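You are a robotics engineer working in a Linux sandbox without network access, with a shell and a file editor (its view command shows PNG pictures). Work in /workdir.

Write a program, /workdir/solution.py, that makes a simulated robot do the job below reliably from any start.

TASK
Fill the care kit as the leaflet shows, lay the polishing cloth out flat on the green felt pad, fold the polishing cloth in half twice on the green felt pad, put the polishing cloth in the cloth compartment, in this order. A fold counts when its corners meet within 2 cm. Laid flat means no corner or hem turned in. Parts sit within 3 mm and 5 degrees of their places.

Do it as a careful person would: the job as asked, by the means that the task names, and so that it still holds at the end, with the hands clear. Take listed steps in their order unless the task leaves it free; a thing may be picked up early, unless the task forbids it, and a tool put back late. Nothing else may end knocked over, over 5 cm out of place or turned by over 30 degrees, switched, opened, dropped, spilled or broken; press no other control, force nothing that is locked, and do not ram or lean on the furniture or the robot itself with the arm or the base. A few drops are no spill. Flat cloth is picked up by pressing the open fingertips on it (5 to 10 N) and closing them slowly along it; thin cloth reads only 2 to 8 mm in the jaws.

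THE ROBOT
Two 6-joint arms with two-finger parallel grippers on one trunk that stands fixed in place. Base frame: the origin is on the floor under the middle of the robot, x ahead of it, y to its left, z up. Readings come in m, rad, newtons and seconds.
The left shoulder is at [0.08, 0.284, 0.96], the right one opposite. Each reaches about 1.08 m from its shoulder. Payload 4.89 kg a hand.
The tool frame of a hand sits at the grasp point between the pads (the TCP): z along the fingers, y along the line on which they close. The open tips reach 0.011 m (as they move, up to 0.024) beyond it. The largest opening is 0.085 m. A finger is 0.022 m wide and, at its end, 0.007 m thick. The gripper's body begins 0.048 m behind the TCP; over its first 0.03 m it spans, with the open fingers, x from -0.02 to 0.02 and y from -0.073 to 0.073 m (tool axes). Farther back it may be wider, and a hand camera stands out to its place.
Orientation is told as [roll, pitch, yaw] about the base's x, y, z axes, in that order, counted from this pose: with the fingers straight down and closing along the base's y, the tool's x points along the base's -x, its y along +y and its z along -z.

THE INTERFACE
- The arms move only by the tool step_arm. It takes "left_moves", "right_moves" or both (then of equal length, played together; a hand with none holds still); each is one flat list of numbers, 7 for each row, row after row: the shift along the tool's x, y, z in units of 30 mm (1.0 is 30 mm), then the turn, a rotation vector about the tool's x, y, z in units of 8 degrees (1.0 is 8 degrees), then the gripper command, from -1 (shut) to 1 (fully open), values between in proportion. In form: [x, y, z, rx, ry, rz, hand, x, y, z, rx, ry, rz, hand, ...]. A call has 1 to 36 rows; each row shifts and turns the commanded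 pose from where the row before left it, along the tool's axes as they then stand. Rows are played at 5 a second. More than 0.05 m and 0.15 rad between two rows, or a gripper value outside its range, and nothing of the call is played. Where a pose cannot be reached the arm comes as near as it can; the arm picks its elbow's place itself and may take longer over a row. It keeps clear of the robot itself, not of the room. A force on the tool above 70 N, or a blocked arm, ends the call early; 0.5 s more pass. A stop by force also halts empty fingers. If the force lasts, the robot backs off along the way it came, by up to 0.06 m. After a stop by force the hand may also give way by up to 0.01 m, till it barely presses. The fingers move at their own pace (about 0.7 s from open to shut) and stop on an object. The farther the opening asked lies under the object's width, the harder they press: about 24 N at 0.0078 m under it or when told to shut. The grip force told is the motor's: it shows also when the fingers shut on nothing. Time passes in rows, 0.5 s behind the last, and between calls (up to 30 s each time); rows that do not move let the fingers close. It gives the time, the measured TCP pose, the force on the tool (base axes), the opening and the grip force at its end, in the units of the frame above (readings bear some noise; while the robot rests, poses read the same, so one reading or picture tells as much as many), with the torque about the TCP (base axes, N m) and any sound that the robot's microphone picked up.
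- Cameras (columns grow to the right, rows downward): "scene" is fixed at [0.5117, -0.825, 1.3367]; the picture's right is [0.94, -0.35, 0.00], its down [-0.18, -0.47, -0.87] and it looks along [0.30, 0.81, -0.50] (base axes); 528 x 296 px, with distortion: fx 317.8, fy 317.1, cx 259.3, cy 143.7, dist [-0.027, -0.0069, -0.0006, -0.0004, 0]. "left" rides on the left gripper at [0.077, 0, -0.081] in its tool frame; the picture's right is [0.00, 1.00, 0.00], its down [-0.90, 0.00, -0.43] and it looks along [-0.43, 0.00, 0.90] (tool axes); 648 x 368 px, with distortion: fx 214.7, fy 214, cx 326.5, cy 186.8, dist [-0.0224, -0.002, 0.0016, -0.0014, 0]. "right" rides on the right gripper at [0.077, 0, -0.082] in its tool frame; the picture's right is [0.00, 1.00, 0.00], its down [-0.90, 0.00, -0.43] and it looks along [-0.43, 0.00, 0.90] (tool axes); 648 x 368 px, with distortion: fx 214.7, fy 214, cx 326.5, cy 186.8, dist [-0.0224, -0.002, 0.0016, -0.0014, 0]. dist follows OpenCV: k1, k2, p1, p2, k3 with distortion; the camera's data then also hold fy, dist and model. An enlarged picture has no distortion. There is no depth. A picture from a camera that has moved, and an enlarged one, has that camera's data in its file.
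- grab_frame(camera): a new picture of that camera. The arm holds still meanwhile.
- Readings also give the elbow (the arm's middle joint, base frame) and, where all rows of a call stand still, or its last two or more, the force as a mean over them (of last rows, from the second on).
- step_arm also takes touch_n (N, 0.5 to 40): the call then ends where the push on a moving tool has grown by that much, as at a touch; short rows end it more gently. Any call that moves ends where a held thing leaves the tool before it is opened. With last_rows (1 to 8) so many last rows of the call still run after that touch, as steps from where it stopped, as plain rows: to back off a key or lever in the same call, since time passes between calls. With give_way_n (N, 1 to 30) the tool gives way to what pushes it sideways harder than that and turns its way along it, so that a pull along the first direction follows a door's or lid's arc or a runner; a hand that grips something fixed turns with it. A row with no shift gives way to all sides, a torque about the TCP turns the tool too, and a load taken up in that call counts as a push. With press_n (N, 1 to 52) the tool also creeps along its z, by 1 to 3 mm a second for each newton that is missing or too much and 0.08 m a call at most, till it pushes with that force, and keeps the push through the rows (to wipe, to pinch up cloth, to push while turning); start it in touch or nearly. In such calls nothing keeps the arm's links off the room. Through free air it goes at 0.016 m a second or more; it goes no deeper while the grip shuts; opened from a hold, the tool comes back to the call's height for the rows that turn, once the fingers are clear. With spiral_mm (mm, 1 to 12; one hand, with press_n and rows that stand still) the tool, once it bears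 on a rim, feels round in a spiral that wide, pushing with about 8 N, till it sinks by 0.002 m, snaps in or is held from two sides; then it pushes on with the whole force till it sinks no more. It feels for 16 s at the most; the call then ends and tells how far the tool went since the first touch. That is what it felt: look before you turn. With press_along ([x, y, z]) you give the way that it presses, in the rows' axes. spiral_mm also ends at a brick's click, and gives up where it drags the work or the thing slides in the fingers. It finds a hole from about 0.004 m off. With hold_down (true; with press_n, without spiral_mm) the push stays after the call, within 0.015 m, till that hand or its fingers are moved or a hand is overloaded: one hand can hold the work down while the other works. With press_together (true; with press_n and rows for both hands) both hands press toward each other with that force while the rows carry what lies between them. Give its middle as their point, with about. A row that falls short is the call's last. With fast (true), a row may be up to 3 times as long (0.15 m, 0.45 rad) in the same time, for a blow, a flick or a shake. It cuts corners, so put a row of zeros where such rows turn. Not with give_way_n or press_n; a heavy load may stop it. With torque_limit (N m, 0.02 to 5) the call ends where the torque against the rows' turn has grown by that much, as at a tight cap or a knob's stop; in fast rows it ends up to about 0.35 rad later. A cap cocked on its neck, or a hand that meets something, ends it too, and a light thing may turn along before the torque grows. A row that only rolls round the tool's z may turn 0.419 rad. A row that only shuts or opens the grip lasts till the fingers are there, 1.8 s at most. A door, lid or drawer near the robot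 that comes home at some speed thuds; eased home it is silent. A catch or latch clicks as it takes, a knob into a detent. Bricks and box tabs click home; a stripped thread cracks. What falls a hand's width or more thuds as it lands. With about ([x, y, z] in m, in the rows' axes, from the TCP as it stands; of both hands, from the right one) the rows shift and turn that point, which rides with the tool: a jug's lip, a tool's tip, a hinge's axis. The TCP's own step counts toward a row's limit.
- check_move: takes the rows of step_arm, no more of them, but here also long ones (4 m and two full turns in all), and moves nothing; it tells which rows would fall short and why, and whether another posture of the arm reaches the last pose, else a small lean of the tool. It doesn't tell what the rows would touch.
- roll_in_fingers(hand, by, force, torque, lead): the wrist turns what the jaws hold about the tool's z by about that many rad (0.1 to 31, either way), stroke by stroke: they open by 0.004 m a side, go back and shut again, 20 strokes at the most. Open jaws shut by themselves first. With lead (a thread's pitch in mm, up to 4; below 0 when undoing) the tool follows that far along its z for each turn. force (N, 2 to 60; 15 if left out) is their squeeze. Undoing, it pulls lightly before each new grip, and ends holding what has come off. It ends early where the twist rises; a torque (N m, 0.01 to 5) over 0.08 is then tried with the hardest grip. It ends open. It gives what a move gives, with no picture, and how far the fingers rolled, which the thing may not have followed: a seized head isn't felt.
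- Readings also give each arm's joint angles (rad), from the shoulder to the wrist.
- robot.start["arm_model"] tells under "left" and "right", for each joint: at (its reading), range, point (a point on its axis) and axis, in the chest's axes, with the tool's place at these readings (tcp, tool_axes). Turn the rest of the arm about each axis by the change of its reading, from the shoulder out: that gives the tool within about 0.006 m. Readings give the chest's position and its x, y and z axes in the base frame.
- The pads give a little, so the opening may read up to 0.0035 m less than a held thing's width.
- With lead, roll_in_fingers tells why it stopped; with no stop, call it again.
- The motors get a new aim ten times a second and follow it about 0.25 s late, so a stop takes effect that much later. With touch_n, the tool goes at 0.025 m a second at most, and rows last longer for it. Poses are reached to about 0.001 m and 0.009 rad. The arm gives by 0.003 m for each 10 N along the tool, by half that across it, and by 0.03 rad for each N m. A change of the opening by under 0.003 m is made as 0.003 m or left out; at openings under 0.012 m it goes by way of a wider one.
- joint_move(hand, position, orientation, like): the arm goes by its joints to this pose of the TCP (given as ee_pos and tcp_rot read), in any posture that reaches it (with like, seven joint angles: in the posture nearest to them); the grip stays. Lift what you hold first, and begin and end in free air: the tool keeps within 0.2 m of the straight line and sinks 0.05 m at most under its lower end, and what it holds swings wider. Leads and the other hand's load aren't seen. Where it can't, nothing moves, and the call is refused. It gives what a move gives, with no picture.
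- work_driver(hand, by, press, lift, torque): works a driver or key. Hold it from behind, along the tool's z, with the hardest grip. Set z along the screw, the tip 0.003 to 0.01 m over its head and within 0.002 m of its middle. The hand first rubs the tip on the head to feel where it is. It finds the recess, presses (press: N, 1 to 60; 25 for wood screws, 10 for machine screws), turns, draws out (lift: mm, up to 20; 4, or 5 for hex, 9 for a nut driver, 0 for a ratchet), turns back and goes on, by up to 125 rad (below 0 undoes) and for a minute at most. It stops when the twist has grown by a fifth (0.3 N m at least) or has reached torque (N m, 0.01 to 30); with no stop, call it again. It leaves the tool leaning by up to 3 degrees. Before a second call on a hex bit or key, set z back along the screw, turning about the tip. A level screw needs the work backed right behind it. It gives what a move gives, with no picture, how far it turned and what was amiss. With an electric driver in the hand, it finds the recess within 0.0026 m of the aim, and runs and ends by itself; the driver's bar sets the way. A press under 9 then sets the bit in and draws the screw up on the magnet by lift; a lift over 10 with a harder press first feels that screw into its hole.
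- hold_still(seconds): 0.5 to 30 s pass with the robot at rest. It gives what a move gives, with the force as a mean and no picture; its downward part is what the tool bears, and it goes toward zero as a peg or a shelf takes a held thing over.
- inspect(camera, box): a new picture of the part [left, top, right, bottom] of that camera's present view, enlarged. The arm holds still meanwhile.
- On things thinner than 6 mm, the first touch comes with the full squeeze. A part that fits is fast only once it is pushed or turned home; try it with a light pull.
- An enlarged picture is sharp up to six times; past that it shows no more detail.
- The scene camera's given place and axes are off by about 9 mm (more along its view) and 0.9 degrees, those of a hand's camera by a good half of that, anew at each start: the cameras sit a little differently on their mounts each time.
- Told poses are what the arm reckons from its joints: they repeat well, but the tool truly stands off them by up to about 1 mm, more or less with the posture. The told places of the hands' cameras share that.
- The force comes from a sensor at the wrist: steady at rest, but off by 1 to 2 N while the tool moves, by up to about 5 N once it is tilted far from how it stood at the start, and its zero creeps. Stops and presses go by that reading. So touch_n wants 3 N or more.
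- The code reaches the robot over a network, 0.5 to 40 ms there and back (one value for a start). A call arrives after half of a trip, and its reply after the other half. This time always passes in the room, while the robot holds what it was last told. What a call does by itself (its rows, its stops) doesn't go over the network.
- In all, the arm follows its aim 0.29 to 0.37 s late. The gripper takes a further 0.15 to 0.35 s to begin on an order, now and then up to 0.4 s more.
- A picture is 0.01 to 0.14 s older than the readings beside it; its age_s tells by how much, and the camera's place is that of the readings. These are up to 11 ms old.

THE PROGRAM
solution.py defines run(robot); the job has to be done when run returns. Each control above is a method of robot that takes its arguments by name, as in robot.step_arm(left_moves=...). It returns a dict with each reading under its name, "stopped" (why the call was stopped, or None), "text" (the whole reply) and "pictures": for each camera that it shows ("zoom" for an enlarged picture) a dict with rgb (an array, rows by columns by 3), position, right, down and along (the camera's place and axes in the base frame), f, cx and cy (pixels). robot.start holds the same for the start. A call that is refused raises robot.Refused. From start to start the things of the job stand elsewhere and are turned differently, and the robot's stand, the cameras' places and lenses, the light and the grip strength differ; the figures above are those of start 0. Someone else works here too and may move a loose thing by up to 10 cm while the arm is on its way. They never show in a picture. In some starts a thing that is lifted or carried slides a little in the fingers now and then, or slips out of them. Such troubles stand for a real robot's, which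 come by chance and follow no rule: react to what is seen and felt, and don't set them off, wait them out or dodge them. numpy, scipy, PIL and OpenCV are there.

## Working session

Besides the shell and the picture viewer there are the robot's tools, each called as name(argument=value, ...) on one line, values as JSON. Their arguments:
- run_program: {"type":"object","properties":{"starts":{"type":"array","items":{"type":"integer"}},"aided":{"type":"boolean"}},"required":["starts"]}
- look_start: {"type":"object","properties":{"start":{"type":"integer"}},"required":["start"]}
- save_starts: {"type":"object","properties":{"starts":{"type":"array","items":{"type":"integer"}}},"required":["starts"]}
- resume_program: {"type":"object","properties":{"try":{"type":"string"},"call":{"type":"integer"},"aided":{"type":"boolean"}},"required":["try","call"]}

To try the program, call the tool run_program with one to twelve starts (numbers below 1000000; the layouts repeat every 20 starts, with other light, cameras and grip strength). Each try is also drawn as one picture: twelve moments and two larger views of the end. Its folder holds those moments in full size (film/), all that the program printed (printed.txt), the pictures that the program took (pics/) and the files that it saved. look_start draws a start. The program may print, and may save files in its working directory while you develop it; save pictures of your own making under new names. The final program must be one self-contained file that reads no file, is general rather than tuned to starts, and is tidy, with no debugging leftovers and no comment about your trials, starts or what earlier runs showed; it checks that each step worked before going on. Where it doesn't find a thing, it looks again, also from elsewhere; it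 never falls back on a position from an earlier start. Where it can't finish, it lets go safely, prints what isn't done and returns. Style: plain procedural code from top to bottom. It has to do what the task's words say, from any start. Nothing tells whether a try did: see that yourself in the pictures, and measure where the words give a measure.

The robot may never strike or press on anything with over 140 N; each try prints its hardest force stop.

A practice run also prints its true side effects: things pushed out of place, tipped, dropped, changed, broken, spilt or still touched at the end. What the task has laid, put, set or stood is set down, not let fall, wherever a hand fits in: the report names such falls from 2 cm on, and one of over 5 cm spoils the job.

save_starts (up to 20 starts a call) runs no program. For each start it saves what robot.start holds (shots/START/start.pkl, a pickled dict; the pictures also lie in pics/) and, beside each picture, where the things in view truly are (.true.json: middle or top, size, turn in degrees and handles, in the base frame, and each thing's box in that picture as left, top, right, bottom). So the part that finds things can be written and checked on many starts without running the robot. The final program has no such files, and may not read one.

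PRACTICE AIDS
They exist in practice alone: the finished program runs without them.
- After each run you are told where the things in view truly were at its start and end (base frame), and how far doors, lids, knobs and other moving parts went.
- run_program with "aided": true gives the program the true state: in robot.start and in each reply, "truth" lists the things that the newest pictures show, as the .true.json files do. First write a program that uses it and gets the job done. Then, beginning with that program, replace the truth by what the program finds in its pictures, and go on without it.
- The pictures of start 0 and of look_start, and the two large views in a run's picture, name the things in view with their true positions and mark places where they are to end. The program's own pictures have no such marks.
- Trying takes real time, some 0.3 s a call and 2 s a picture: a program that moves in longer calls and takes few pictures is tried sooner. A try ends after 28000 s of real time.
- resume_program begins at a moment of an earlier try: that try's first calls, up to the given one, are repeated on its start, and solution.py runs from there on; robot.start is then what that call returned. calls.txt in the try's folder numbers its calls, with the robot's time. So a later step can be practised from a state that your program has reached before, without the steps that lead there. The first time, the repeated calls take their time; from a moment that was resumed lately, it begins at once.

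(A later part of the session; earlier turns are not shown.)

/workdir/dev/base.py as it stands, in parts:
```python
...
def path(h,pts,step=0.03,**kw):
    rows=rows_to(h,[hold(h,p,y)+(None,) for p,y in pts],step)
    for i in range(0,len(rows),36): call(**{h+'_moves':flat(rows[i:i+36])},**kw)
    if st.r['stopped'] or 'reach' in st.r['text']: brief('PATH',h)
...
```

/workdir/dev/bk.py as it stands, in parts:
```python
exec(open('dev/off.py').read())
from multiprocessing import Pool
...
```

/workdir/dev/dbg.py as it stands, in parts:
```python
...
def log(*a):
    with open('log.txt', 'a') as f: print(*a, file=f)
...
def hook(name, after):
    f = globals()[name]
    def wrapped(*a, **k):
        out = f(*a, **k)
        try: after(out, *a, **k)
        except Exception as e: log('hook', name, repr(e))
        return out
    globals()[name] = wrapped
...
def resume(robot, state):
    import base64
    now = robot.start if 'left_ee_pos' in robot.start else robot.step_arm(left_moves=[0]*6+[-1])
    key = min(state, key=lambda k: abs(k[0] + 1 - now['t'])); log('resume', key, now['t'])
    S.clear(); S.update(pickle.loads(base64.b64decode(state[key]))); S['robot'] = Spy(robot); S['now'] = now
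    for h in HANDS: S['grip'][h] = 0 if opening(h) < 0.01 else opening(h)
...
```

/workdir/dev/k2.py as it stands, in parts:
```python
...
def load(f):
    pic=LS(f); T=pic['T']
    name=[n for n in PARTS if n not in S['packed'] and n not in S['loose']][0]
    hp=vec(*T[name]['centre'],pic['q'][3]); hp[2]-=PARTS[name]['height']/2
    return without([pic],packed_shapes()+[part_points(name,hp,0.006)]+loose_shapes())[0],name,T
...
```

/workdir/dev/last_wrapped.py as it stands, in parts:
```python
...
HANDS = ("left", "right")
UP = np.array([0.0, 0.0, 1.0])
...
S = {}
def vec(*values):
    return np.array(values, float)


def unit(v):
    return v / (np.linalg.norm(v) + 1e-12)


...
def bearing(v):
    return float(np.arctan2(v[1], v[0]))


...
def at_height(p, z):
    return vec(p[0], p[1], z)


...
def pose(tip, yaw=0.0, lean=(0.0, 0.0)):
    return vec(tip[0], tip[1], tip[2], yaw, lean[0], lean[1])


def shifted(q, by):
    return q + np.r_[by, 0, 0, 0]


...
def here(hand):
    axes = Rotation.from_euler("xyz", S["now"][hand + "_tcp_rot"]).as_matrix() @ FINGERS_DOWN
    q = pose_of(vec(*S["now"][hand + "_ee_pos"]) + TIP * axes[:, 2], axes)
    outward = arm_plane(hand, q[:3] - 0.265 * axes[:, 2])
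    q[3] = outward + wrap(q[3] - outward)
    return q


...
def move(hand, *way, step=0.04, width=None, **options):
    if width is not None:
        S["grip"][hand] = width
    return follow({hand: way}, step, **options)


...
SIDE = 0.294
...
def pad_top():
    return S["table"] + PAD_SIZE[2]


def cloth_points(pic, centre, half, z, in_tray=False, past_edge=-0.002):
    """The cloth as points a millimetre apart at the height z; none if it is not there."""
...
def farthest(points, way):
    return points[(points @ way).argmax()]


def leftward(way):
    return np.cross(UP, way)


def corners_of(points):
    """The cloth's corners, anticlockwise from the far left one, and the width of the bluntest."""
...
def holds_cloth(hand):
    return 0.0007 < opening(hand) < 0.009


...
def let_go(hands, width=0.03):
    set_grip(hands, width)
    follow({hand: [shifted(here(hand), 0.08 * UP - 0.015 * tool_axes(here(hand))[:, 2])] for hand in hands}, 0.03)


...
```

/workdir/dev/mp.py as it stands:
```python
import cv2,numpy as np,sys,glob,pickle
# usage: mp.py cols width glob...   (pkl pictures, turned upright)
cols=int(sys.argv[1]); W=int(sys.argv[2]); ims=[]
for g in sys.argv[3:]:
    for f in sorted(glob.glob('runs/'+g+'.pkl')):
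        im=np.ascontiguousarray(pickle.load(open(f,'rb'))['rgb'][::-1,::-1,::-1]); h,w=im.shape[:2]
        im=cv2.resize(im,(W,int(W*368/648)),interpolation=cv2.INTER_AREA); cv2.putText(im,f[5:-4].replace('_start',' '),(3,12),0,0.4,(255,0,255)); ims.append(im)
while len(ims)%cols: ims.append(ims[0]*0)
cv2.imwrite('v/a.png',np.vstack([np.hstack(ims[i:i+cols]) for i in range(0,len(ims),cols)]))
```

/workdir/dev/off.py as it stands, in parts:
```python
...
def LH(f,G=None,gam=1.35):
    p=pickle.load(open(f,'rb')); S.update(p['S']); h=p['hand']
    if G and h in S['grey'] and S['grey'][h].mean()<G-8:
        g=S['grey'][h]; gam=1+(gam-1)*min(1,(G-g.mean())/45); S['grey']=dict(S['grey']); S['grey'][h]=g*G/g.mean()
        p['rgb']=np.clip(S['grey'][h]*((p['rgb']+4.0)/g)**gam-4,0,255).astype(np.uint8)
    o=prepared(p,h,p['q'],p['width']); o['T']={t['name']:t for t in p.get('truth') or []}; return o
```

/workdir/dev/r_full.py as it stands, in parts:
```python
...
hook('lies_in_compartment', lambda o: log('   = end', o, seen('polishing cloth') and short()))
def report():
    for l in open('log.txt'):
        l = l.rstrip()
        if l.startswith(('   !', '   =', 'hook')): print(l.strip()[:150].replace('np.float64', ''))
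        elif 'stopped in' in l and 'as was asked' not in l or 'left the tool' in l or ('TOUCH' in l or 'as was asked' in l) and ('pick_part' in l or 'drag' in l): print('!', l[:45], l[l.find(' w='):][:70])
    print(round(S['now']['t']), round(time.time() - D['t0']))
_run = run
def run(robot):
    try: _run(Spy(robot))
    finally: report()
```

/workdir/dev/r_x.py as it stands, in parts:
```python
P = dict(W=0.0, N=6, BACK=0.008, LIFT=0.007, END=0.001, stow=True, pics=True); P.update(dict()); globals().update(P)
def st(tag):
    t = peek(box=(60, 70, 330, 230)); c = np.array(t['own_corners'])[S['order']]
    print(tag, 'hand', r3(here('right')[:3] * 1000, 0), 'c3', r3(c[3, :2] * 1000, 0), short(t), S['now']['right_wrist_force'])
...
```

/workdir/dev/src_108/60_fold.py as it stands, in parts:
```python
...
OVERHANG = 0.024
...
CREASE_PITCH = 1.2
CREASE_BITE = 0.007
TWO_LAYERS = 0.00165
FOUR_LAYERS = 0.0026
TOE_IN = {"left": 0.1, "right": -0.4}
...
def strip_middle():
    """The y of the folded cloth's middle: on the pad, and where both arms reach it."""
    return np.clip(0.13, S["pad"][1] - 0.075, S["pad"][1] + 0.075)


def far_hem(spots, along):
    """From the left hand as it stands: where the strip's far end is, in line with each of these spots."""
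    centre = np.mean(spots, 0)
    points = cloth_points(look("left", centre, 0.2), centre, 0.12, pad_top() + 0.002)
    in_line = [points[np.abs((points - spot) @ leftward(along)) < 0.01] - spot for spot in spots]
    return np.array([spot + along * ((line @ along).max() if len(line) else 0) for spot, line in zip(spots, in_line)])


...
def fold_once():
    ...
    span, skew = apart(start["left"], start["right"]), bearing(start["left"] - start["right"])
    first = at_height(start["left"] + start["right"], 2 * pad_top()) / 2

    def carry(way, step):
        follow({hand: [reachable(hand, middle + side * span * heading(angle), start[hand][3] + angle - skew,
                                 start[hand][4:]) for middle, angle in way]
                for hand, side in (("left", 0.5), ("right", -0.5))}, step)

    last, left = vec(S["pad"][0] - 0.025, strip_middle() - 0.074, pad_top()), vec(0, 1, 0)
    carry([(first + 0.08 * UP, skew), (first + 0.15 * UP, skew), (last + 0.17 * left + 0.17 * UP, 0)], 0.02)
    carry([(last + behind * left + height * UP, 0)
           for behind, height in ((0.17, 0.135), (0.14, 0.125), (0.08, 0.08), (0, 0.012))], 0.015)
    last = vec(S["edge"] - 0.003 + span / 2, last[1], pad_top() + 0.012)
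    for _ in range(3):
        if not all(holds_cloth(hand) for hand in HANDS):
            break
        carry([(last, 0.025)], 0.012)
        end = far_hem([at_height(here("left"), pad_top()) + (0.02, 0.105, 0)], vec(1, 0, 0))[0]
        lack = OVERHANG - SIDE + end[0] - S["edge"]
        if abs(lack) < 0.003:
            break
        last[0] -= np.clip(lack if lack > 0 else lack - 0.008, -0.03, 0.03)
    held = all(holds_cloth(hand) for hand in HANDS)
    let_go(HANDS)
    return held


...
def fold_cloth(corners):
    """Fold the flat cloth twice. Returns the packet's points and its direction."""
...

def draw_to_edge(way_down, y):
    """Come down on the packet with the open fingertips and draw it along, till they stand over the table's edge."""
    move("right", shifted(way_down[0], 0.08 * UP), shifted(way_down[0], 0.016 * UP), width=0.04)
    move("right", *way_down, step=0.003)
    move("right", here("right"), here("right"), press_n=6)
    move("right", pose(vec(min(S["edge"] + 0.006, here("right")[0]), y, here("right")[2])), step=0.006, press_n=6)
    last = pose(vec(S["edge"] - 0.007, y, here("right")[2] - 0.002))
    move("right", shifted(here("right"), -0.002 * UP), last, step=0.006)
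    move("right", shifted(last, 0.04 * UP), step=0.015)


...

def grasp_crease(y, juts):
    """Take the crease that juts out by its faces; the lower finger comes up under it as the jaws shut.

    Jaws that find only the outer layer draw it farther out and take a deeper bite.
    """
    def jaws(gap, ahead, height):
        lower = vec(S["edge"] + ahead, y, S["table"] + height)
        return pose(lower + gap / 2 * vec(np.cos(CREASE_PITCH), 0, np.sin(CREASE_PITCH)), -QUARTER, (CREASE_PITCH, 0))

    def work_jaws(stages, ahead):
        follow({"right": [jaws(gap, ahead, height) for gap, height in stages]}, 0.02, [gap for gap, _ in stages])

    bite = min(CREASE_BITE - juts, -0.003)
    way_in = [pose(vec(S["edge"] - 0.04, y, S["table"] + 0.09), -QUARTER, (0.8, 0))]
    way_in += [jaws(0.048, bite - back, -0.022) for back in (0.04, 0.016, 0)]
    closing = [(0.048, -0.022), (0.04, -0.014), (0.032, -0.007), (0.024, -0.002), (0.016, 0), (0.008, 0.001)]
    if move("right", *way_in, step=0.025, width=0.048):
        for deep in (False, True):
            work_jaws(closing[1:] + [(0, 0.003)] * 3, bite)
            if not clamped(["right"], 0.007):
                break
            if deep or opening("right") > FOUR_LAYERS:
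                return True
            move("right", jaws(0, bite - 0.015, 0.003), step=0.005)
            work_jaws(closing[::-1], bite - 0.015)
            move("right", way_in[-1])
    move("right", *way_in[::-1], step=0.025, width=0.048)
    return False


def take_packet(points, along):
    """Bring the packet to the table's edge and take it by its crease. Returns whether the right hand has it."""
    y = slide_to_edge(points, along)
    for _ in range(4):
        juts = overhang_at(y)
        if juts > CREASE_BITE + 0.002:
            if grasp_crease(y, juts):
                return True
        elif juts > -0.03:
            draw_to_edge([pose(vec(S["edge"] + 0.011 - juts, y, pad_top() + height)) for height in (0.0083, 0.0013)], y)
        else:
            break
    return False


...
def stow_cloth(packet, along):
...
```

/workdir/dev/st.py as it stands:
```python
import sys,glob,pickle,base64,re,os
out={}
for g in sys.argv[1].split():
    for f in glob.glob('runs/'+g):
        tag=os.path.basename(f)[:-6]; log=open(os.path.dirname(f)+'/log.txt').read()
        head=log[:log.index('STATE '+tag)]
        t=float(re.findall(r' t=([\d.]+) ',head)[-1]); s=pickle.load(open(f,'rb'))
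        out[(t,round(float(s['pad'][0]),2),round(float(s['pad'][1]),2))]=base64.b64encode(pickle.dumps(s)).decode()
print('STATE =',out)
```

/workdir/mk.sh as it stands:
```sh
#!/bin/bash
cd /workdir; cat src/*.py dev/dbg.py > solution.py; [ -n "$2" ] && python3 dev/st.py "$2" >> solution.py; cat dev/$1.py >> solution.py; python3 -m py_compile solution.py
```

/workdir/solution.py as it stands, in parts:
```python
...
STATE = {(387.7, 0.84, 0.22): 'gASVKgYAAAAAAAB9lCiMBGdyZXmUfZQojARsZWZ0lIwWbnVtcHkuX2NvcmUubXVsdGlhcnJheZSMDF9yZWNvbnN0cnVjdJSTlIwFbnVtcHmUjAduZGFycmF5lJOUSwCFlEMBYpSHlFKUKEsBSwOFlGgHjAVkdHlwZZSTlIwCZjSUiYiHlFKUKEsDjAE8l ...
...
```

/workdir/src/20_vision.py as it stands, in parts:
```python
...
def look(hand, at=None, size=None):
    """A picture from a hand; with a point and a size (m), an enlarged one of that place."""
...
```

```bash
cd /workdir && cp -r src dev/src_114 && python3 - <<'E'
p='src/60_fold.py'; s=open(p).read()
old=s[s.index('    last, left = vec(S["pad"][0] - 0.025'):s.index('    held = all(holds_cloth(hand) for hand in HANDS)\n    let_go(HANDS)')]
new='''    last, left = vec(S["pad"][0] - 0.025, strip_middle() - 0.074, pad_top()), vec(0, 1, 0)
    carry([(first + 0.08 * UP, skew), (first + 0.15 * UP, skew), (last + 0.17 * left + 0.17 * UP, 0)], 0.02)
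    carry([(last + behind * left + height * UP, 0)
           for behind, height in ((0.17, 0.135), (0.14, 0.125), (0.08, 0.07), (0.018, 0.02))], 0.015)
    last[0] = S["edge"] - 0.003 + span / 2
    for _ in range(3):
        if not all(holds_cloth(hand) for hand in HANDS):
            break
        carry([(last + 0.018 * left + 0.02 * UP, 0.025)], 0.012)
        end = far_hem([at_height(here("left"), pad_top()) + (0.02, 0.1, 0)], vec(1, 0, 0))[0]
        lack = OVERHANG - SIDE + end[0] - S["edge"]
        if abs(lack) < 0.003:
            break
        last[0] -= np.clip(lack if lack > 0 else lack - 0.008, -0.03, 0.03)
    last[0] = (here("left")[0] + here("right")[0]) / 2
    carry([(last + 0.008 * left + 0.017 * UP, 0.025), (last + 0.012 * UP, 0.025)], 0.006)
'''
s=s.replace(old,new)
old=s[s.index('def draw_to_edge('):s.index('def grasp_crease(')]
new='''def nose_ahead(along):
    """How far the packet's last fold is ahead of the right hand's fingertips, seen just beside them."""
    tip = here("right")[:3]
    points = cloth_points(look("right", tip, 0.12), tip, 0.06, pad_top() + 0.003) - tip
    aside = points @ leftward(along)
    beside = [points[np.abs(aside - offset) < 0.002] for offset in (-0.012, 0.012)]
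    return np.mean([(side @ -along).max(initial=0) for side in beside])


def draw_to_edge(y, past):
    """Draw the packet along with the fingertips that stand on it, till they are so far past the table's edge."""
    move("right", here("right"), here("right"), press_n=6)
    move("right", pose(vec(min(S["edge"] + 0.006, here("right")[0]), y, here("right")[2])), step=0.006, press_n=6)
    last = pose(vec(S["edge"] - past, y, here("right")[2] - 0.002))
    move("right", shifted(here("right"), -0.002 * UP), last, step=0.006)
    move("right", shifted(last, 0.04 * UP), step=0.015)


def press_on(way_down):
    move("right", shifted(way_down[0], 0.08 * UP), shifted(way_down[0], 0.016 * UP), width=0)
    move("right", *way_down, step=0.003)


def slide_to_edge(points, along):
    """Press the packet's last fold flat and draw it by that till it juts out over the table's edge. Returns its y.

    The flat crease ties the top layer to the bottom one, so that the layers do not slide on each other.
    """
    across = leftward(along)
    middle = ((points @ across).max() + (points @ across).min()) / 2
    crease = farthest(points[np.abs(points @ across - middle) < 0.001], -along)
    way_down = [pose(at_height(crease + behind * along, pad_top() + height), bearing(along))
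                for behind, height in ((0.003, 0.0123), (0.013, 0.0063), (0.015, 0.0033))]
    press_on(way_down)
    q = way_down[-1]
    for _ in range(2):
        back = NOSE_AHEAD - nose_ahead(along)
        if back < 0.002:
            break
        move("right", shifted(q, 0.007 * UP), shifted(q, back * along + 0.007 * UP), shifted(q, back * along), step=0.003)
        q = shifted(q, back * along)
    draw_to_edge(crease[1], 0.002)
    return crease[1]


'''
s=s.replace(old,new)
s=s.replace('''            draw_to_edge([pose(vec(S["edge"] + 0.011 - juts, y, pad_top() + height)) for height in (0.0083, 0.0013)], y)
''','''            press_on([pose(vec(S["edge"] + 0.015 - juts, y, pad_top() + height)) for height in (0.0083, 0.0013)])
            draw_to_edge(y, 0.003)
''')
s=s.replace('CREASE_BITE = 0.007\n','CREASE_BITE = 0.007\nNOSE_AHEAD = 0.019\n')
open(p,'w').write(s)
# harness
r=open('dev/r_full.py').read()
r=r.replace("def report():","hook('nose_ahead', lambda o, *a: log('   = nose', round(o, 4)))\ndef report():")
open('dev/r_full.py','w').write(r)
head=r[:r.index('_run = run')]
open('dev/x22.tpl','w').write("P = dict(); P.update(PARAMS); globals().update(P)\n"+head+'''
def run(robot):
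    resume(robot, STATE); S['robot'].r.start.setdefault('truth', [1])
    g = dict(globals()); done = []
    globals()['pinch_middles'] = lambda *a: True
    try:
        stow_cloth(*fold_cloth(None))
    except Stuck as e: print(e)
    finally: report()
''')
open('dev/st.py','w').write('''import sys,glob,pickle,base64,re,os
out={}
for g in sys.argv[1].split():
    g,_,call=g.partition(':')
    for f in glob.glob('runs/'+g):
        tag=os.path.basename(f)[:-6]; d=os.path.dirname(f); log=open(d+'/log.txt').read()
        if call: t=float(re.search(r'#'+call+r' t=([\\d.]+) ',log).group(1))
        else: t=float(re.findall(r' t=([\\d.]+) ',log[:log.index('STATE '+tag)])[-1])
        s=pickle.load(open(f,'rb')); out[(t,round(float(s['pad'][0]),2),round(float(s['pad'][1]),2))]=base64.b64encode(pickle.dumps(s)).decode()
print('STATE =',out)
print([k for k in out],file=sys.stderr)
''')
E
sed -i "s/key=lambda k: abs(k\[0\] + 1 - now\['t'\]))/key=lambda k: abs(k[0] - now['t']))/" dev/dbg.py
dev/x.sh x22 'dict()' '108_start339/strip.state:185 108_start322/strip.state:212 103_start312/strip.state:148 108_start338/strip.state:180'; grep -n "^18[3-7] " runs/108_start339/calls.txt; grep "^#18[3-6] " runs/108_start339/log.txt | cut -c1-50
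```

```text
183:183 351.5 s step_arm
184:184 355.5 s step_arm
185:185 356.8 s step_arm
186:186 360.1 s step_arm
187:187 364.6 s step_arm
#183 t=351.5 pinch_middles/pinch r q=[0.7279, 0.16
#184 t=355.5 pinch_middles/pinch l q=[0.994, 0.149
#184 t=355.5 pinch_middles/pinch r q=[0.7277, 0.16
#185 t=356.8 pinch_middles/pinch l q=[0.994, 0.151
#185 t=356.8 pinch_middles/pinch r q=[0.7277, 0.16
#186 t=360.1 fold_once/carry l q=[0.9529, 0.2259, 
#186 t=360.1 fold_once/carry r q=[0.6861, 0.226, 0[(356.8, 0.84, 0.17), (380.7, 0.85, 0.16), (288.6, 0.79, 0.12), (336.6, 0.79, 0.11)]
```

resume_program(try="108_start339", call=185, aided=true)

```text
start 339: the program ran to its end; ended at 475 s after 53 calls; force stops 0; side effects: none; picture: runs/115_start339/film.png
truly, at the start (base frame, m): cork block middle [0.748, -0.152, 0.755], turned -114.0 degrees; wax tin middle [0.676, -0.061, 0.756], turned -94.0 degrees; wax brush middle [0.672, -0.253, 0.77], turned 28.0 degrees; oil bottle middle [0.756, -0.291, 0.786], turned 53.0 degrees; yellow wax stick middle [0.814, -0.483, 0.771], turned 130.0 degrees; red wax stick middle [0.735, -0.043, 0.771], turned 24.0 degrees; black wax stick middle [0.811, -0.436, 0.771], turned -11.0 degrees; polishing cloth middle [0.932, 0.45, 0.757], its own corners [[0.825, 0.445, 0.742], [0.858, 0.377, 0.748], [1.022, 0.483, 0.741], [0.915, 0.553, 0.741]], 28% lying open; green felt pad top [0.845, 0.165, 0.743], turned -90.0 degrees; cloth compartment top [0.912, -0.15, 0.746], turned -90.0 degrees
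truly, at the end (base frame, m): cork block middle [0.883, -0.287, 0.761], turned -90.0 degrees; wax tin middle [0.969, -0.289, 0.762], turned -92.0 degrees; wax brush middle [0.97, -0.353, 0.776], turned 29.0 degrees; oil bottle middle [0.915, -0.353, 0.792], turned 55.0 degrees; yellow wax stick middle [0.835, -0.331, 0.777], turned 129.0 degrees; red wax stick middle [0.836, -0.369, 0.777], turned 24.0 degrees; black wax stick middle [0.868, -0.349, 0.777], turned -12.0 degrees; polishing cloth middle [0.947, -0.148, 0.752], its own corners [[0.875, -0.078, 0.747], [0.866, -0.09, 0.75], [0.927, -0.07, 0.747], [0.885, -0.084, 0.747]], 22% lying open; green felt pad top [0.845, 0.165, 0.743], turned -90.0 degrees; cloth compartment top [0.912, -0.148, 0.746], turned -90.0 degrees; care kit tray middle [0.912, -0.218, 0.757], turned -90.0 degrees; leaflet middle [1.151, -0.286, 0.873], turned -86.0 degrees
= strip True [0.27, 0.151] 0.972 (0.758, [[1, 12, 0], [-3, 9, 5], [-286, -10, -24], 'max', 12])
= hem True [0.0023, 0.002]
= packet True [0.154, 0.152] 0.948 (0.762, [[0, 9, 0], [6, 9, -16], [0, -1, 10], 'max', 21])
= nose 0.0
= nose 0.0255
= slid 0.02 [[2, 8, 1], [27, -9, -15], [-14, 6, 9], 'max', 35]
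= crease True 0.0047
= end True [[9, 12, -3], [-42, -14, 0], [36, 7, -2], 'max', 64]
475 974
```

resume_program(try="108_start322", call=212, aided=true)

```text
start 322: the program ran to its end; ended at 494 s after 53 calls; force stops 0; side effects: none; picture: runs/116_start322/film.png
truly, at the start (base frame, m): cork block middle [0.752, -0.131, 0.755], turned -90.0 degrees; wax tin middle [0.757, -0.05, 0.756], turned -58.0 degrees; wax brush middle [0.75, -0.31, 0.77], turned 153.0 degrees; oil bottle middle [0.671, -0.068, 0.786], turned -131.0 degrees; yellow wax stick middle [0.691, -0.425, 0.771], turned 44.0 degrees; red wax stick middle [0.731, -0.386, 0.771], turned -48.0 degrees; black wax stick middle [0.677, -0.156, 0.771], turned 173.0 degrees; polishing cloth middle [0.911, 0.526, 0.759], its own corners [[0.82, 0.546, 0.746], [0.835, 0.468, 0.756], [0.999, 0.542, 0.741], [0.944, 0.636, 0.741]], 26% lying open; green felt pad top [0.845, 0.165, 0.743], turned -90.0 degrees; cloth compartment top [0.912, -0.15, 0.746], turned -90.0 degrees; care kit tray middle [0.912, -0.22, 0.757], turned -90.0 degrees
truly, at the end (base frame, m): cork block middle [0.883, -0.288, 0.761], turned -90.0 degrees; wax tin middle [0.971, -0.289, 0.762], turned -149.0 degrees; wax brush middle [0.971, -0.354, 0.776], turned 152.0 degrees; oil bottle middle [0.916, -0.355, 0.792], turned -132.0 degrees; yellow wax stick middle [0.835, -0.332, 0.777], turned 44.0 degrees; red wax stick middle [0.836, -0.37, 0.777], turned -48.0 degrees; black wax stick middle [0.868, -0.352, 0.777], turned 173.0 degrees; polishing cloth middle [0.945, -0.148, 0.752], its own corners [[0.881, -0.077, 0.747], [0.869, -0.093, 0.75], [0.903, -0.069, 0.755], [0.86, -0.086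, 0.747]], 25% lying open; green felt pad top [0.845, 0.165, 0.743], turned -90.0 degrees; cloth compartment top [0.912, -0.149, 0.746], turned -90.0 degrees; care kit tray middle [0.912, -0.219, 0.757], turned -90.0 degrees; leaflet middle [1.19, -0.171, 0.873], turned -100.0 degrees
the cloth does not lie within its compartment
= strip True [0.271, 0.152] 0.953 (0.762, [[-3, 18, 5], [-5, 8, 3], [-288, -4, -24], 'max', 19])
= hem True [0.0022, 0.0022]
= packet True [0.163, 0.154] 0.921 (0.763, [[-1, 14, 1], [5, 10, -1], [19, 1, 0], 'max', 25])
= nose 0.0
= nose 0.0361
= slid 0.02 [[-2, 13, 1], [30, -6, -4], [2, 6, 2], 'max', 31]
= crease True 0.004
= end False [[12, 16, -3], [-43, -17, -8], [6, 8, 2], 'max', 47]
494 550
```

```bash
cd /workdir
python3 dev/mp.py 4 400 '115_start339/001*' '115_start339/00[3-4]*' '115_start339/*nose*' '115_start339/00[5-7]_look*' '116_start322/001*' '116_start322/00[3-4]*' '116_start322/*nose*' '116_start322/00[5-7]_look*'; grep -h "carry l\|cloth" runs/116_start322/log.txt | head -8 | cut -c1-170
```

```text
#1 t=384.0 fold_once/carry l q=[0.9527, 0.2251, 0.9125, 0.0054, 0.2341, -0.0125] F=[-0.5, 0.3, -0.2] w=0.0022  
#2 t=388.3 fold_once/carry l q=[0.9522, 0.0748, 0.7622, 0.014, 0.2392, -0.0133] F=[0.1, 0.3, -0.5] w=0.0022  
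#3 t=389.8 fold_once/carry l q=[0.9053, 0.0766, 0.7623, 0.0297, 0.2367, -0.0205] F=[0.6, 0.1, -0.6] w=0.0022  
   cloth ([[0.917, 0.196, 0.748], [0.92, 0.18, 0.744], [0.625, 0.188, 0.733], [0.622, 0.196, 0.738]], 0.776, 0.48) [10, 17, 292, 295, 295, 298]
#5 t=390.9 fold_once/carry l q=[0.8993, 0.0776, 0.7621, 0.035, 0.2345, -0.0085] F=[0.0, 0.4, -0.4] w=0.0022  
   cloth ([[0.912, 0.196, 0.749], [0.915, 0.179, 0.744], [0.621, 0.188, 0.731], [0.618, 0.195, 0.735]], 0.776, 0.47) [9, 18, 292, 294, 294, 298]
#7 t=392.5 fold_once/carry l q=[0.9, 0.0593, 0.7548, 0.0354, 0.2396, -0.0131] F=[0.3, 1.0, 0.1] w=0.0022  
   cloth ([[0.906, 0.189, 0.749], [0.909, 0.171, 0.744], [0.622, 0.172, 0.721], [0.617, 0.18, 0.724]], 0.762, 0.5) [10, 19, 286, 288, 290, 293]
```

View /workdir/v/a.png

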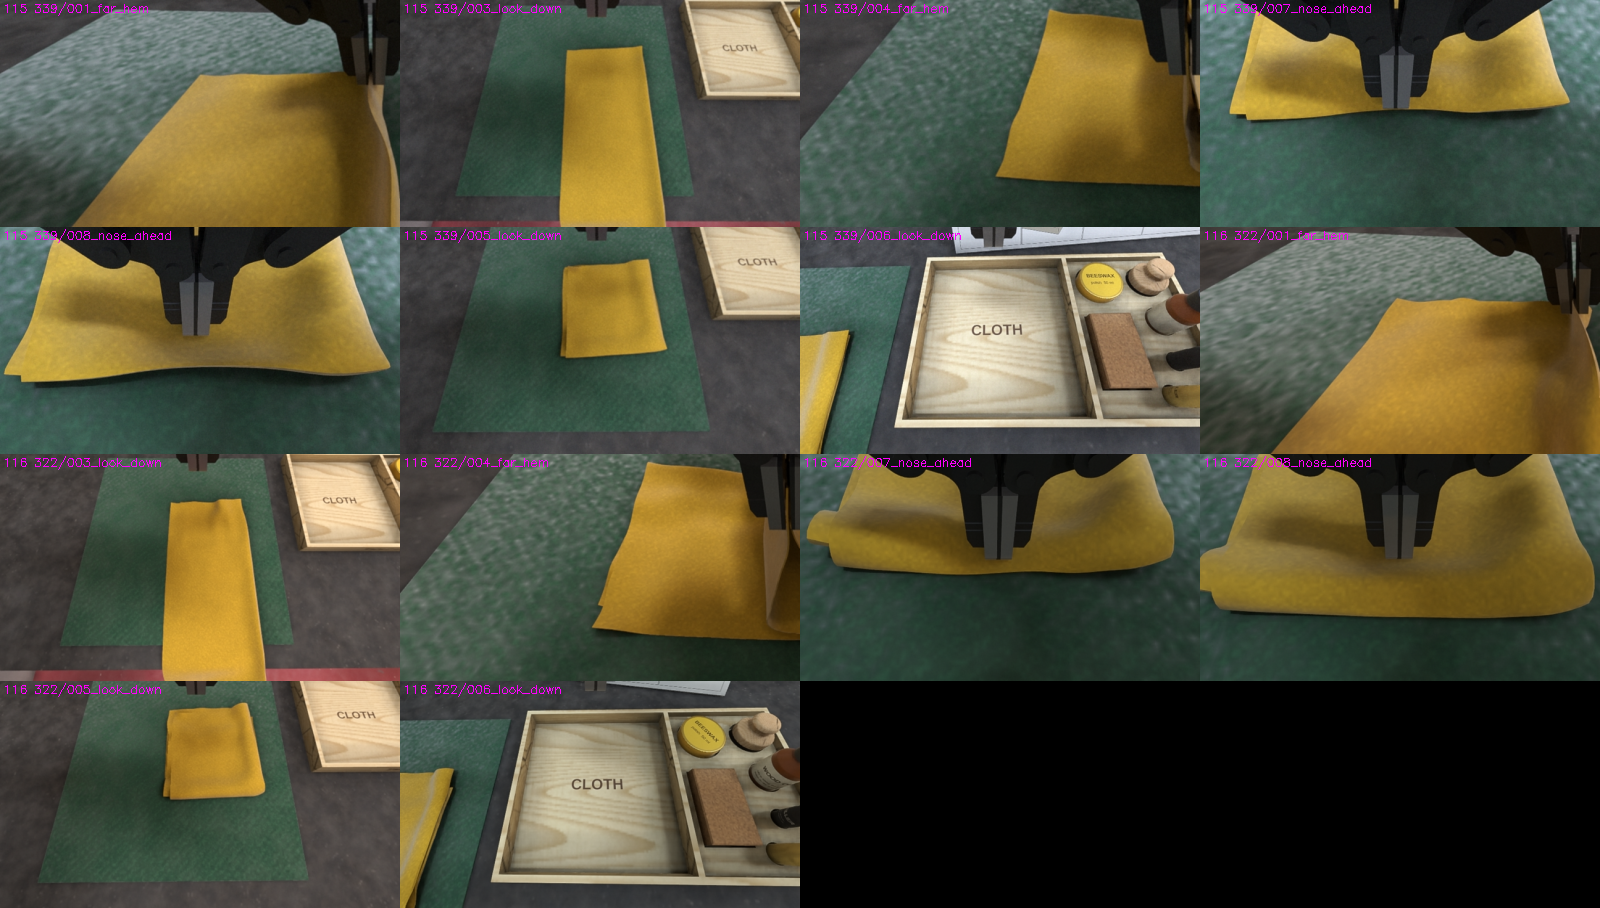

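```bash
cd /workdir && cat > /tmp/p.py <<'E'
import re,glob,numpy as np
R=[]
for d in sorted(glob.glob('runs/095_start*')+glob.glob('runs/10[38]_start*')):
    L=open(d+'/log.txt').read().split('\n')
    I=[i for i,l in enumerate(L) if l.startswith('   = strip')]
    if not I: continue
    off=eval(re.search(r'(\[\[.*\])\)',L[I[0]]).group(1))
    P=[i for i,l in enumerate(L) if 'pinch_middles/pinch l' in l][-2]
    c=np.array(eval(re.search(r'cloth \((\[\[.*?\]\])',[l for l in L[:P] if l.startswith('   cloth')][-1]).group(1)))
    m=c.mean(0); o=[int(np.argmax((c-m)[:,:2]@[np.cos((k+.5)*np.pi/2),np.sin((k+.5)*np.pi/2)])) for k in range(4)]; c=c[o][:,:2]
    row=[]
    for k,(a,b,sg) in enumerate(((0,3,1),(1,2,-1))):
        l=L[P+k]; q=np.array(eval(re.search(r'q=(\[.*?\])',l).group(1))); F=eval(re.search(r'F=(\[.*?\])',l).group(1)); w=re.search(r' w=([\d.]+)',L[P+k+2]).group(1)
        h=(c[a]-c[b]); n=np.linalg.norm(h); h/=n; out=np.array([h[1],-h[0]])*sg; e=q[:2]-(c[a]+c[b])/2
        R.append((k,off[k][1],round(e@h*1000,1),round(-e@out*1000,1),round(n*1000),round(q[4],2),round(q[5],3),F[2],F[1],w,d[5:].replace('start','')))
for k in (0,1):
    print('off lateral inside hemlen leanx leany Fz Fy w')
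    for r in sorted([r for r in R if r[0]==k],key=lambda r:r[1]): print(*r[1:])
E
python3 /tmp/p.py
```

```text
off lateral inside hemlen leanx leany Fz Fy w
-2 -2.4 13.4 290 0.21 -0.023 6.4 -0.8 0.002 108_328
2 -2.5 10.0 289 0.24 -0.018 5.9 -2.3 0.002 095_128
3 -3.0 7.3 288 0.24 -0.017 6.6 -2.3 0.0019 095_142
3 -0.3 10.4 290 0.09 -0.006 7.7 -1.8 0.002 103_305
3 1.9 9.3 291 0.21 -0.024 6.7 -1.9 0.002 108_321
4 0.2 15.3 294 0.06 -0.002 5.2 0.4 0.0021 095_135
4 -1.5 11.0 288 0.09 0.001 7.1 0.2 0.0019 095_136
4 -3.2 10.7 290 0.24 -0.009 6.0 -0.4 0.002 095_139
4 -3.3 10.9 286 0.09 -0.005 5.8 1.0 0.0021 095_145
4 -2.3 17.2 293 0.01 0.001 8.1 0.4 0.0019 108_326
4 -1.1 14.8 291 0.09 -0.009 8.6 -1.2 0.002 108_333
5 -2.0 13.3 290 0.09 -0.002 6.3 2.2 0.002 095_134
5 -2.3 12.7 290 0.09 -0.01 5.3 -0.1 0.0019 095_144
5 -1.0 14.8 292 0.01 -0.001 7.1 -1.5 0.002 103_307
5 -3.3 9.3 287 0.09 -0.001 6.8 1.5 0.0019 103_316
5 -2.4 16.0 292 0.09 -0.002 7.7 -1.3 0.0021 108_335
5 2.0 13.1 293 0.12 -0.012 7.9 -2.3 0.0019 108_338
6 -2.4 17.1 290 0.0 -0.004 5.8 0.3 0.0021 095_143
6 -0.3 12.1 290 0.09 -0.004 7.4 0.6 0.002 108_324
6 -1.3 13.9 292 0.09 -0.007 7.5 -2.3 0.0021 108_337
7 -0.6 11.6 289 0.15 -0.007 5.4 2.2 0.0019 095_120
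7 -0.3 8.8 290 0.18 -0.01 7.7 0.1 0.002 103_309
7 -1.9 13.7 292 0.1 -0.006 7.7 -1.7 0.002 108_330
8 -2.3 15.9 289 0.0 -0.0 8.5 -1.2 0.002 103_303
10 -0.8 10.8 290 0.18 -0.016 8.0 -0.7 0.0019 103_121
11 -4.3 14.3 289 0.06 -0.001 8.6 -0.3 0.0019 103_314
13 -2.8 10.5 291 0.18 -0.017 8.1 0.0 0.0024 103_300
13 1.2 9.1 292 0.25 -0.014 7.4 -1.6 0.002 108_339
14 -2.2 14.2 290 0.13 -0.013 7.8 -1.8 0.002 103_312
15 -2.5 14.6 289 0.09 -0.002 7.7 -1.3 0.0019 103_130
18 -4.7 9.0 286 0.24 -0.008 6.6 0.7 0.0022 108_322
off lateral inside hemlen leanx leany Fz Fy w
-3 -0.8 21.1 295 0.11 -0.006 7.1 -1.8 0.0017 103_300
-3 1.4 20.7 294 0.1 -0.003 9.1 0.5 0.0019 103_316
-2 1.1 20.3 294 0.1 -0.004 6.3 0.3 0.0019 095_120
-2 0.3 19.8 294 0.1 -0.01 6.5 -1.2 0.002 095_128
-2 0.5 19.4 295 0.1 -0.004 7.9 -1.8 0.0019 095_136
-2 -0.2 20.1 295 0.1 -0.003 6.4 -2.3 0.002 095_139
-1 1.3 20.3 294 0.1 -0.013 6.8 -0.3 0.002 095_134
-1 0.8 20.2 294 0.1 -0.004 7.0 -2.2 0.0019 095_144
-1 -2.1 20.1 295 0.1 -0.003 9.4 -2.0 0.0019 108_326
-1 0.5 19.6 296 0.1 -0.006 8.6 -0.9 0.0021 108_337
0 -0.3 18.5 294 0.1 -0.01 7.2 0.3 0.0021 095_145
0 2.5 18.4 295 0.11 -0.002 8.1 3.2 0.0021 108_335
1 1.6 20.1 295 0.1 -0.008 6.3 1.7 0.0019 103_121
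1 1.1 21.4 294 0.11 -0.006 9.3 0.4 0.002 103_309
2 0.9 19.3 294 0.1 -0.01 8.5 -0.4 0.002 103_305
2 1.4 19.0 295 0.11 -0.0 9.4 1.4 0.0019 103_314
2 -0.3 20.9 293 0.1 -0.005 9.9 -1.8 0.002 108_324
3 -1.3 20.3 293 0.1 -0.005 7.9 -2.1 0.0021 095_135
3 1.0 18.7 296 0.1 -0.01 9.4 -0.8 0.002 103_312
3 -0.3 18.3 292 0.1 -0.004 8.0 1.6 0.002 108_328
4 0.4 18.9 295 0.1 -0.013 6.1 -1.0 0.0021 095_143
4 1.5 19.4 295 0.11 -0.008 8.7 1.3 0.002 103_303
4 -0.3 19.5 295 0.1 -0.002 8.1 0.1 0.0022 108_322
6 1.7 19.6 296 0.1 -0.014 7.0 1.8 0.002 108_321
7 0.9 20.3 289 0.1 -0.005 8.7 -0.7 0.0019 108_338
9 1.5 17.8 296 0.1 -0.007 8.0 1.0 0.002 108_333
10 1.3 19.9 292 0.1 -0.005 8.5 2.8 0.002 103_307
10 1.7 20.7 295 0.1 -0.007 9.3 1.0 0.002 108_330
12 1.2 18.1 296 0.1 -0.002 8.9 0.8 0.0019 103_130
13 3.0 17.6 293 0.1 -0.007 8.8 -2.8 0.002 108_339
27 -1.9 20.4 293 0.1 0.001 5.9 1.6 0.0015 095_142
```

```bash
cd /workdir && cat > /tmp/q.py <<'E'
exec(open('dev/off.py').read())
import re
R=[]
for d in sorted(glob.glob('runs/095_start*')+glob.glob('runs/10[38]_start*')+glob.glob('runs/11[156]_start*')):
    L=open(d+'/log.txt').read().split('\n')
    I=[i for i,l in enumerate(L) if l.startswith('   = packet')]
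    if '111' in d[5:8]: f='001_look_down'; txt='341'
    elif not I: continue
    else:
        f=[l for l in L[:I[0]] if ' PIC ' in l][-1].split()[2]; txt=' '.join(re.sub(r"[ ']",'',l[l.index('=')+1:])[-62:] for l in L[I[0]:] if l.startswith(('   = packet','   = slid')))[:130]
    p=LH(d+'/'+f+'.pkl'); spot=vec(S["pad"][0]-0.03,strip_middle(),S["table"])
    pts=cloth_points(p,spot,0.24,pad_top()+0.005); c=corners_of(pts)[0]*(1,1,0); al=unit(c[0]+c[3]-c[1]-c[2]); ac=leftward(al)
    a=pts@ac; mid=(a.max()+a.min())/2
    Ls=[round(np.ptp(pts[np.abs(a-mid-o)<0.001]@al)*1000) for o in (0.05,0,-0.05)]
    R.append((Ls[1],Ls,d[5:].replace('start',''),txt))
for r in sorted(R): print(*r[1:])
E
python3 /tmp/q.py | sed 's/packetTrue//; s/\[0\.[0-9]*,0\.[0-9]*\]//' | cut -c1-150
```

```text
[145, 142, 146] 103_303 rue0.962(0.756,[[0,7,0],[2,4,-2],[-2,0,2],max,7]) slid0.013[[0,6,0],[6,-2,-2],[-3,3,2],max,10]
[148, 142, 142] 095_142 .152,0.163]0.936(0.764,[[16,5,0],[-5,25,-1],[6,-16,2],max,31]) slid0.002[[16,-5,1],[29,14,0],[-14,-18,2],max,43] slid0.014[[13
[147, 143, 144] 103_309 ue0.958(0.755,[[-2,5,0],[7,-1,-1],[-2,0,4],max,8]) slid0.014[[-3,5,0],[7,-4,0],[-2,2,3],max,10]
[145, 144, 145] 103_314 e0.957(0.757,[[-2,8,0],[2,1,-1],[-8,4,2],max,13]) slid0.013[[-2,9,0],[2,-1,-1],[-5,4,2],max,12]
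[145, 144, 149] 103_312 0.953(0.759,[[-3,14,0],[7,0,-1],[-6,4,2],max,16]) slid0.012[[-2,13,1],[6,-1,-1],[-5,4,2],max,15]
[147, 144, 148] 108_339 0.897(0.763,[[-1,12,0],[-3,8,-1],[3,8,2],max,18]) slid-0.02[[-1,11,1],[25,-14,0],[-16,20,0],max,43] slid0.016[[-2,10,
[148, 144, 145] 103_316 rue0.954(0.755,[[-2,4,1],[5,-3,0],[0,-2,4],max,7]) slid0.01[[-1,3,0],[5,-4,0],[-1,0,4],max,6]
[145, 145, 142] 095_135 tTrue0.97(0.756,[[1,3,1],[2,3,0],[0,-3,2],max,7]) slid0.012[[1,3,1],[6,-3,-1],[-2,0,2],max,7]
[145, 145, 144] 108_326 ue0.968(0.756,[[-1,4,2],[2,-2,0],[-4,-1,3],max,7]) slid0.012[[-1,5,1],[2,-3,-1],[0,0,3],max,6]
[145, 145, 146] 103_305 rue0.976(0.757,[[2,3,1],[3,2,-1],[-4,0,2],max,8]) slid0.011[[2,4,1],[4,0,-1],[-3,1,2],max,6]
[146, 145, 142] 103_121 0.952(0.767,[[-2,8,1],[8,-2,0],[-8,-1,2],max,14]) slid0.015[[0,9,1],[6,-2,0],[-3,0,2],max,9]
[146, 145, 143] 095_143 ue0.967(0.755,[[0,4,0],[3,3,-2],[-2,-2,2],max,7]) slid0.011[[1,5,0],[6,-1,-2],[-2,1,2],max,7]
[146, 145, 144] 095_134 0.977(0.755,[[-1,4,0],[3,-1,-1],[-1,-2,2],max,5]) slid0.011[[-1,4,0],[6,-5,-1],[-2,0,2],max,8]
[146, 145, 144] 108_335 rue0.968(0.756,[[0,4,0],[1,1,-1],[-4,0,2],max,6]) slid0.013[[0,4,0],[3,-2,0],[-2,2,2],max,7]
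[146, 145, 149] 108_328 ue0.94(0.758,[[4,-1,1],[-3,1,-2],[2,-4,2],max,9]) slid0.01[[4,-1,1],[16,-9,0],[-7,1,2],max,18]
[147, 145, 152] 108_338 e0.927(0.761,[[3,8,1],[-1,3,-2],[6,-2,2],max,10]) slid0.009[[2,8,1],[7,-2,-1],[-2,-2,2],max,9]
[144, 146, 151] 103_300 0.928(0.765,[[-4,14,0],[5,-5,-1],[0,2,4],max,15]) slid0.016[[-4,14,0],[11,-6,-2],[-2,2,4],max,16]
[145, 146, 145] 095_144 ue0.972(0.755,[[-1,5,0],[2,-2,0],[-2,-2,2],max,5]) slid0.015[[-2,4,0],[4,-2,-1],[-3,-1,2],max,7]
[145, 146, 148] 095_145 rue0.973(0.755,[[-1,3,0],[2,0,-2],[-2,0,3],max,6]) slid0.012[[0,3,0],[3,-1,-3],[-4,1,2],max,7]
[147, 146, 145] 095_120 0.979(0.754,[[-3,7,0],[6,-2,-1],[-2,-2,2],max,8]) slid0.014[[-3,6,0],[8,-5,-1],[-2,0,2],max,10]
[147, 146, 146] 103_130 0.151,0.151]0.957(0.757,[[-1,14,0],[3,8,-1],[-1,-1,4],max,14]) slid0.012[[-2,13,0],[6,3,-1],[-2,1,4],max,13]
[147, 146, 147] 095_128 True0.972(0.755,[[0,1,1],[2,-2,0],[-2,0,2],max,4]) slid0.01[[0,1,1],[4,-5,0],[-1,2,2],max,6]
[147, 146, 147] 108_333 rue0.967(0.755,[[-1,3,1],[2,7,-1],[0,0,2],max,7]) slid0.013[[0,4,1],[8,0,-1],[-2,3,2],max,8]
[148, 146, 151] 115_339 0.948(0.762,[[0,9,0],[6,9,-16],[0,-1,10],max,21]) slid0.02[[2,8,1],[27,-9,-15],[-14,6,9],max,35]
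[145, 147, 152] 108_322 e0.94(0.765,[[-4,16,0],[6,2,-2],[-1,6,2],max,16]) slid0.016[[-5,16,0],[10,-1,-1],[-4,6,2],max,18]
[147, 147, 143] 103_307 etTrue0.96(0.759,[[2,4,1],[2,9,-2],[4,0,2],max,9]) slid0.013[[2,4,1],[5,5,-1],[-2,0,2],max,7]
[148, 147, 147] 108_330 True0.957(0.758,[[0,5,1],[1,6,0],[2,-4,2],max,9]) slid0.009[[1,5,1],[6,1,0],[0,-1,2],max,6]
[148, 147, 149] 108_321 True0.962(0.755,[[0,3,0],[1,3,-1],[0,0,4],max,5]) slid0.006[[0,3,0],[7,-3,0],[-2,3,3],max,9] slid0.017[[0,2,0],[8,-3,
[148, 147, 149] 108_337 True0.959(0.755,[[1,4,1],[2,1,-1],[0,2,2],max,6]) slid0.013[[1,4,1],[6,-2,-1],[-4,2,2],max,8]
[145, 148, 150] 111_341 341
[147, 148, 149] 108_324 True0.964(0.755,[[-3,4,1],[3,1,-1],[0,0,2],max,5]) slid0.011[[-2,4,1],[7,-3,-1],[-2,2,2],max,9]
[147, 148, 150] 095_136 e0.946(0.764,[[-1,4,0],[4,-4,-4],[0,3,5],max,10]) slid0.01[[-1,4,0],[8,-5,-4],[-2,2,5],max,12]
[154, 153, 158] 116_322 0.163,0.154]0.921(0.763,[[-1,14,1],[5,10,-1],[19,1,0],max,25]) slid0.02[[-2,13,1],[30,-6,-4],[2,6,2],max,31]
```

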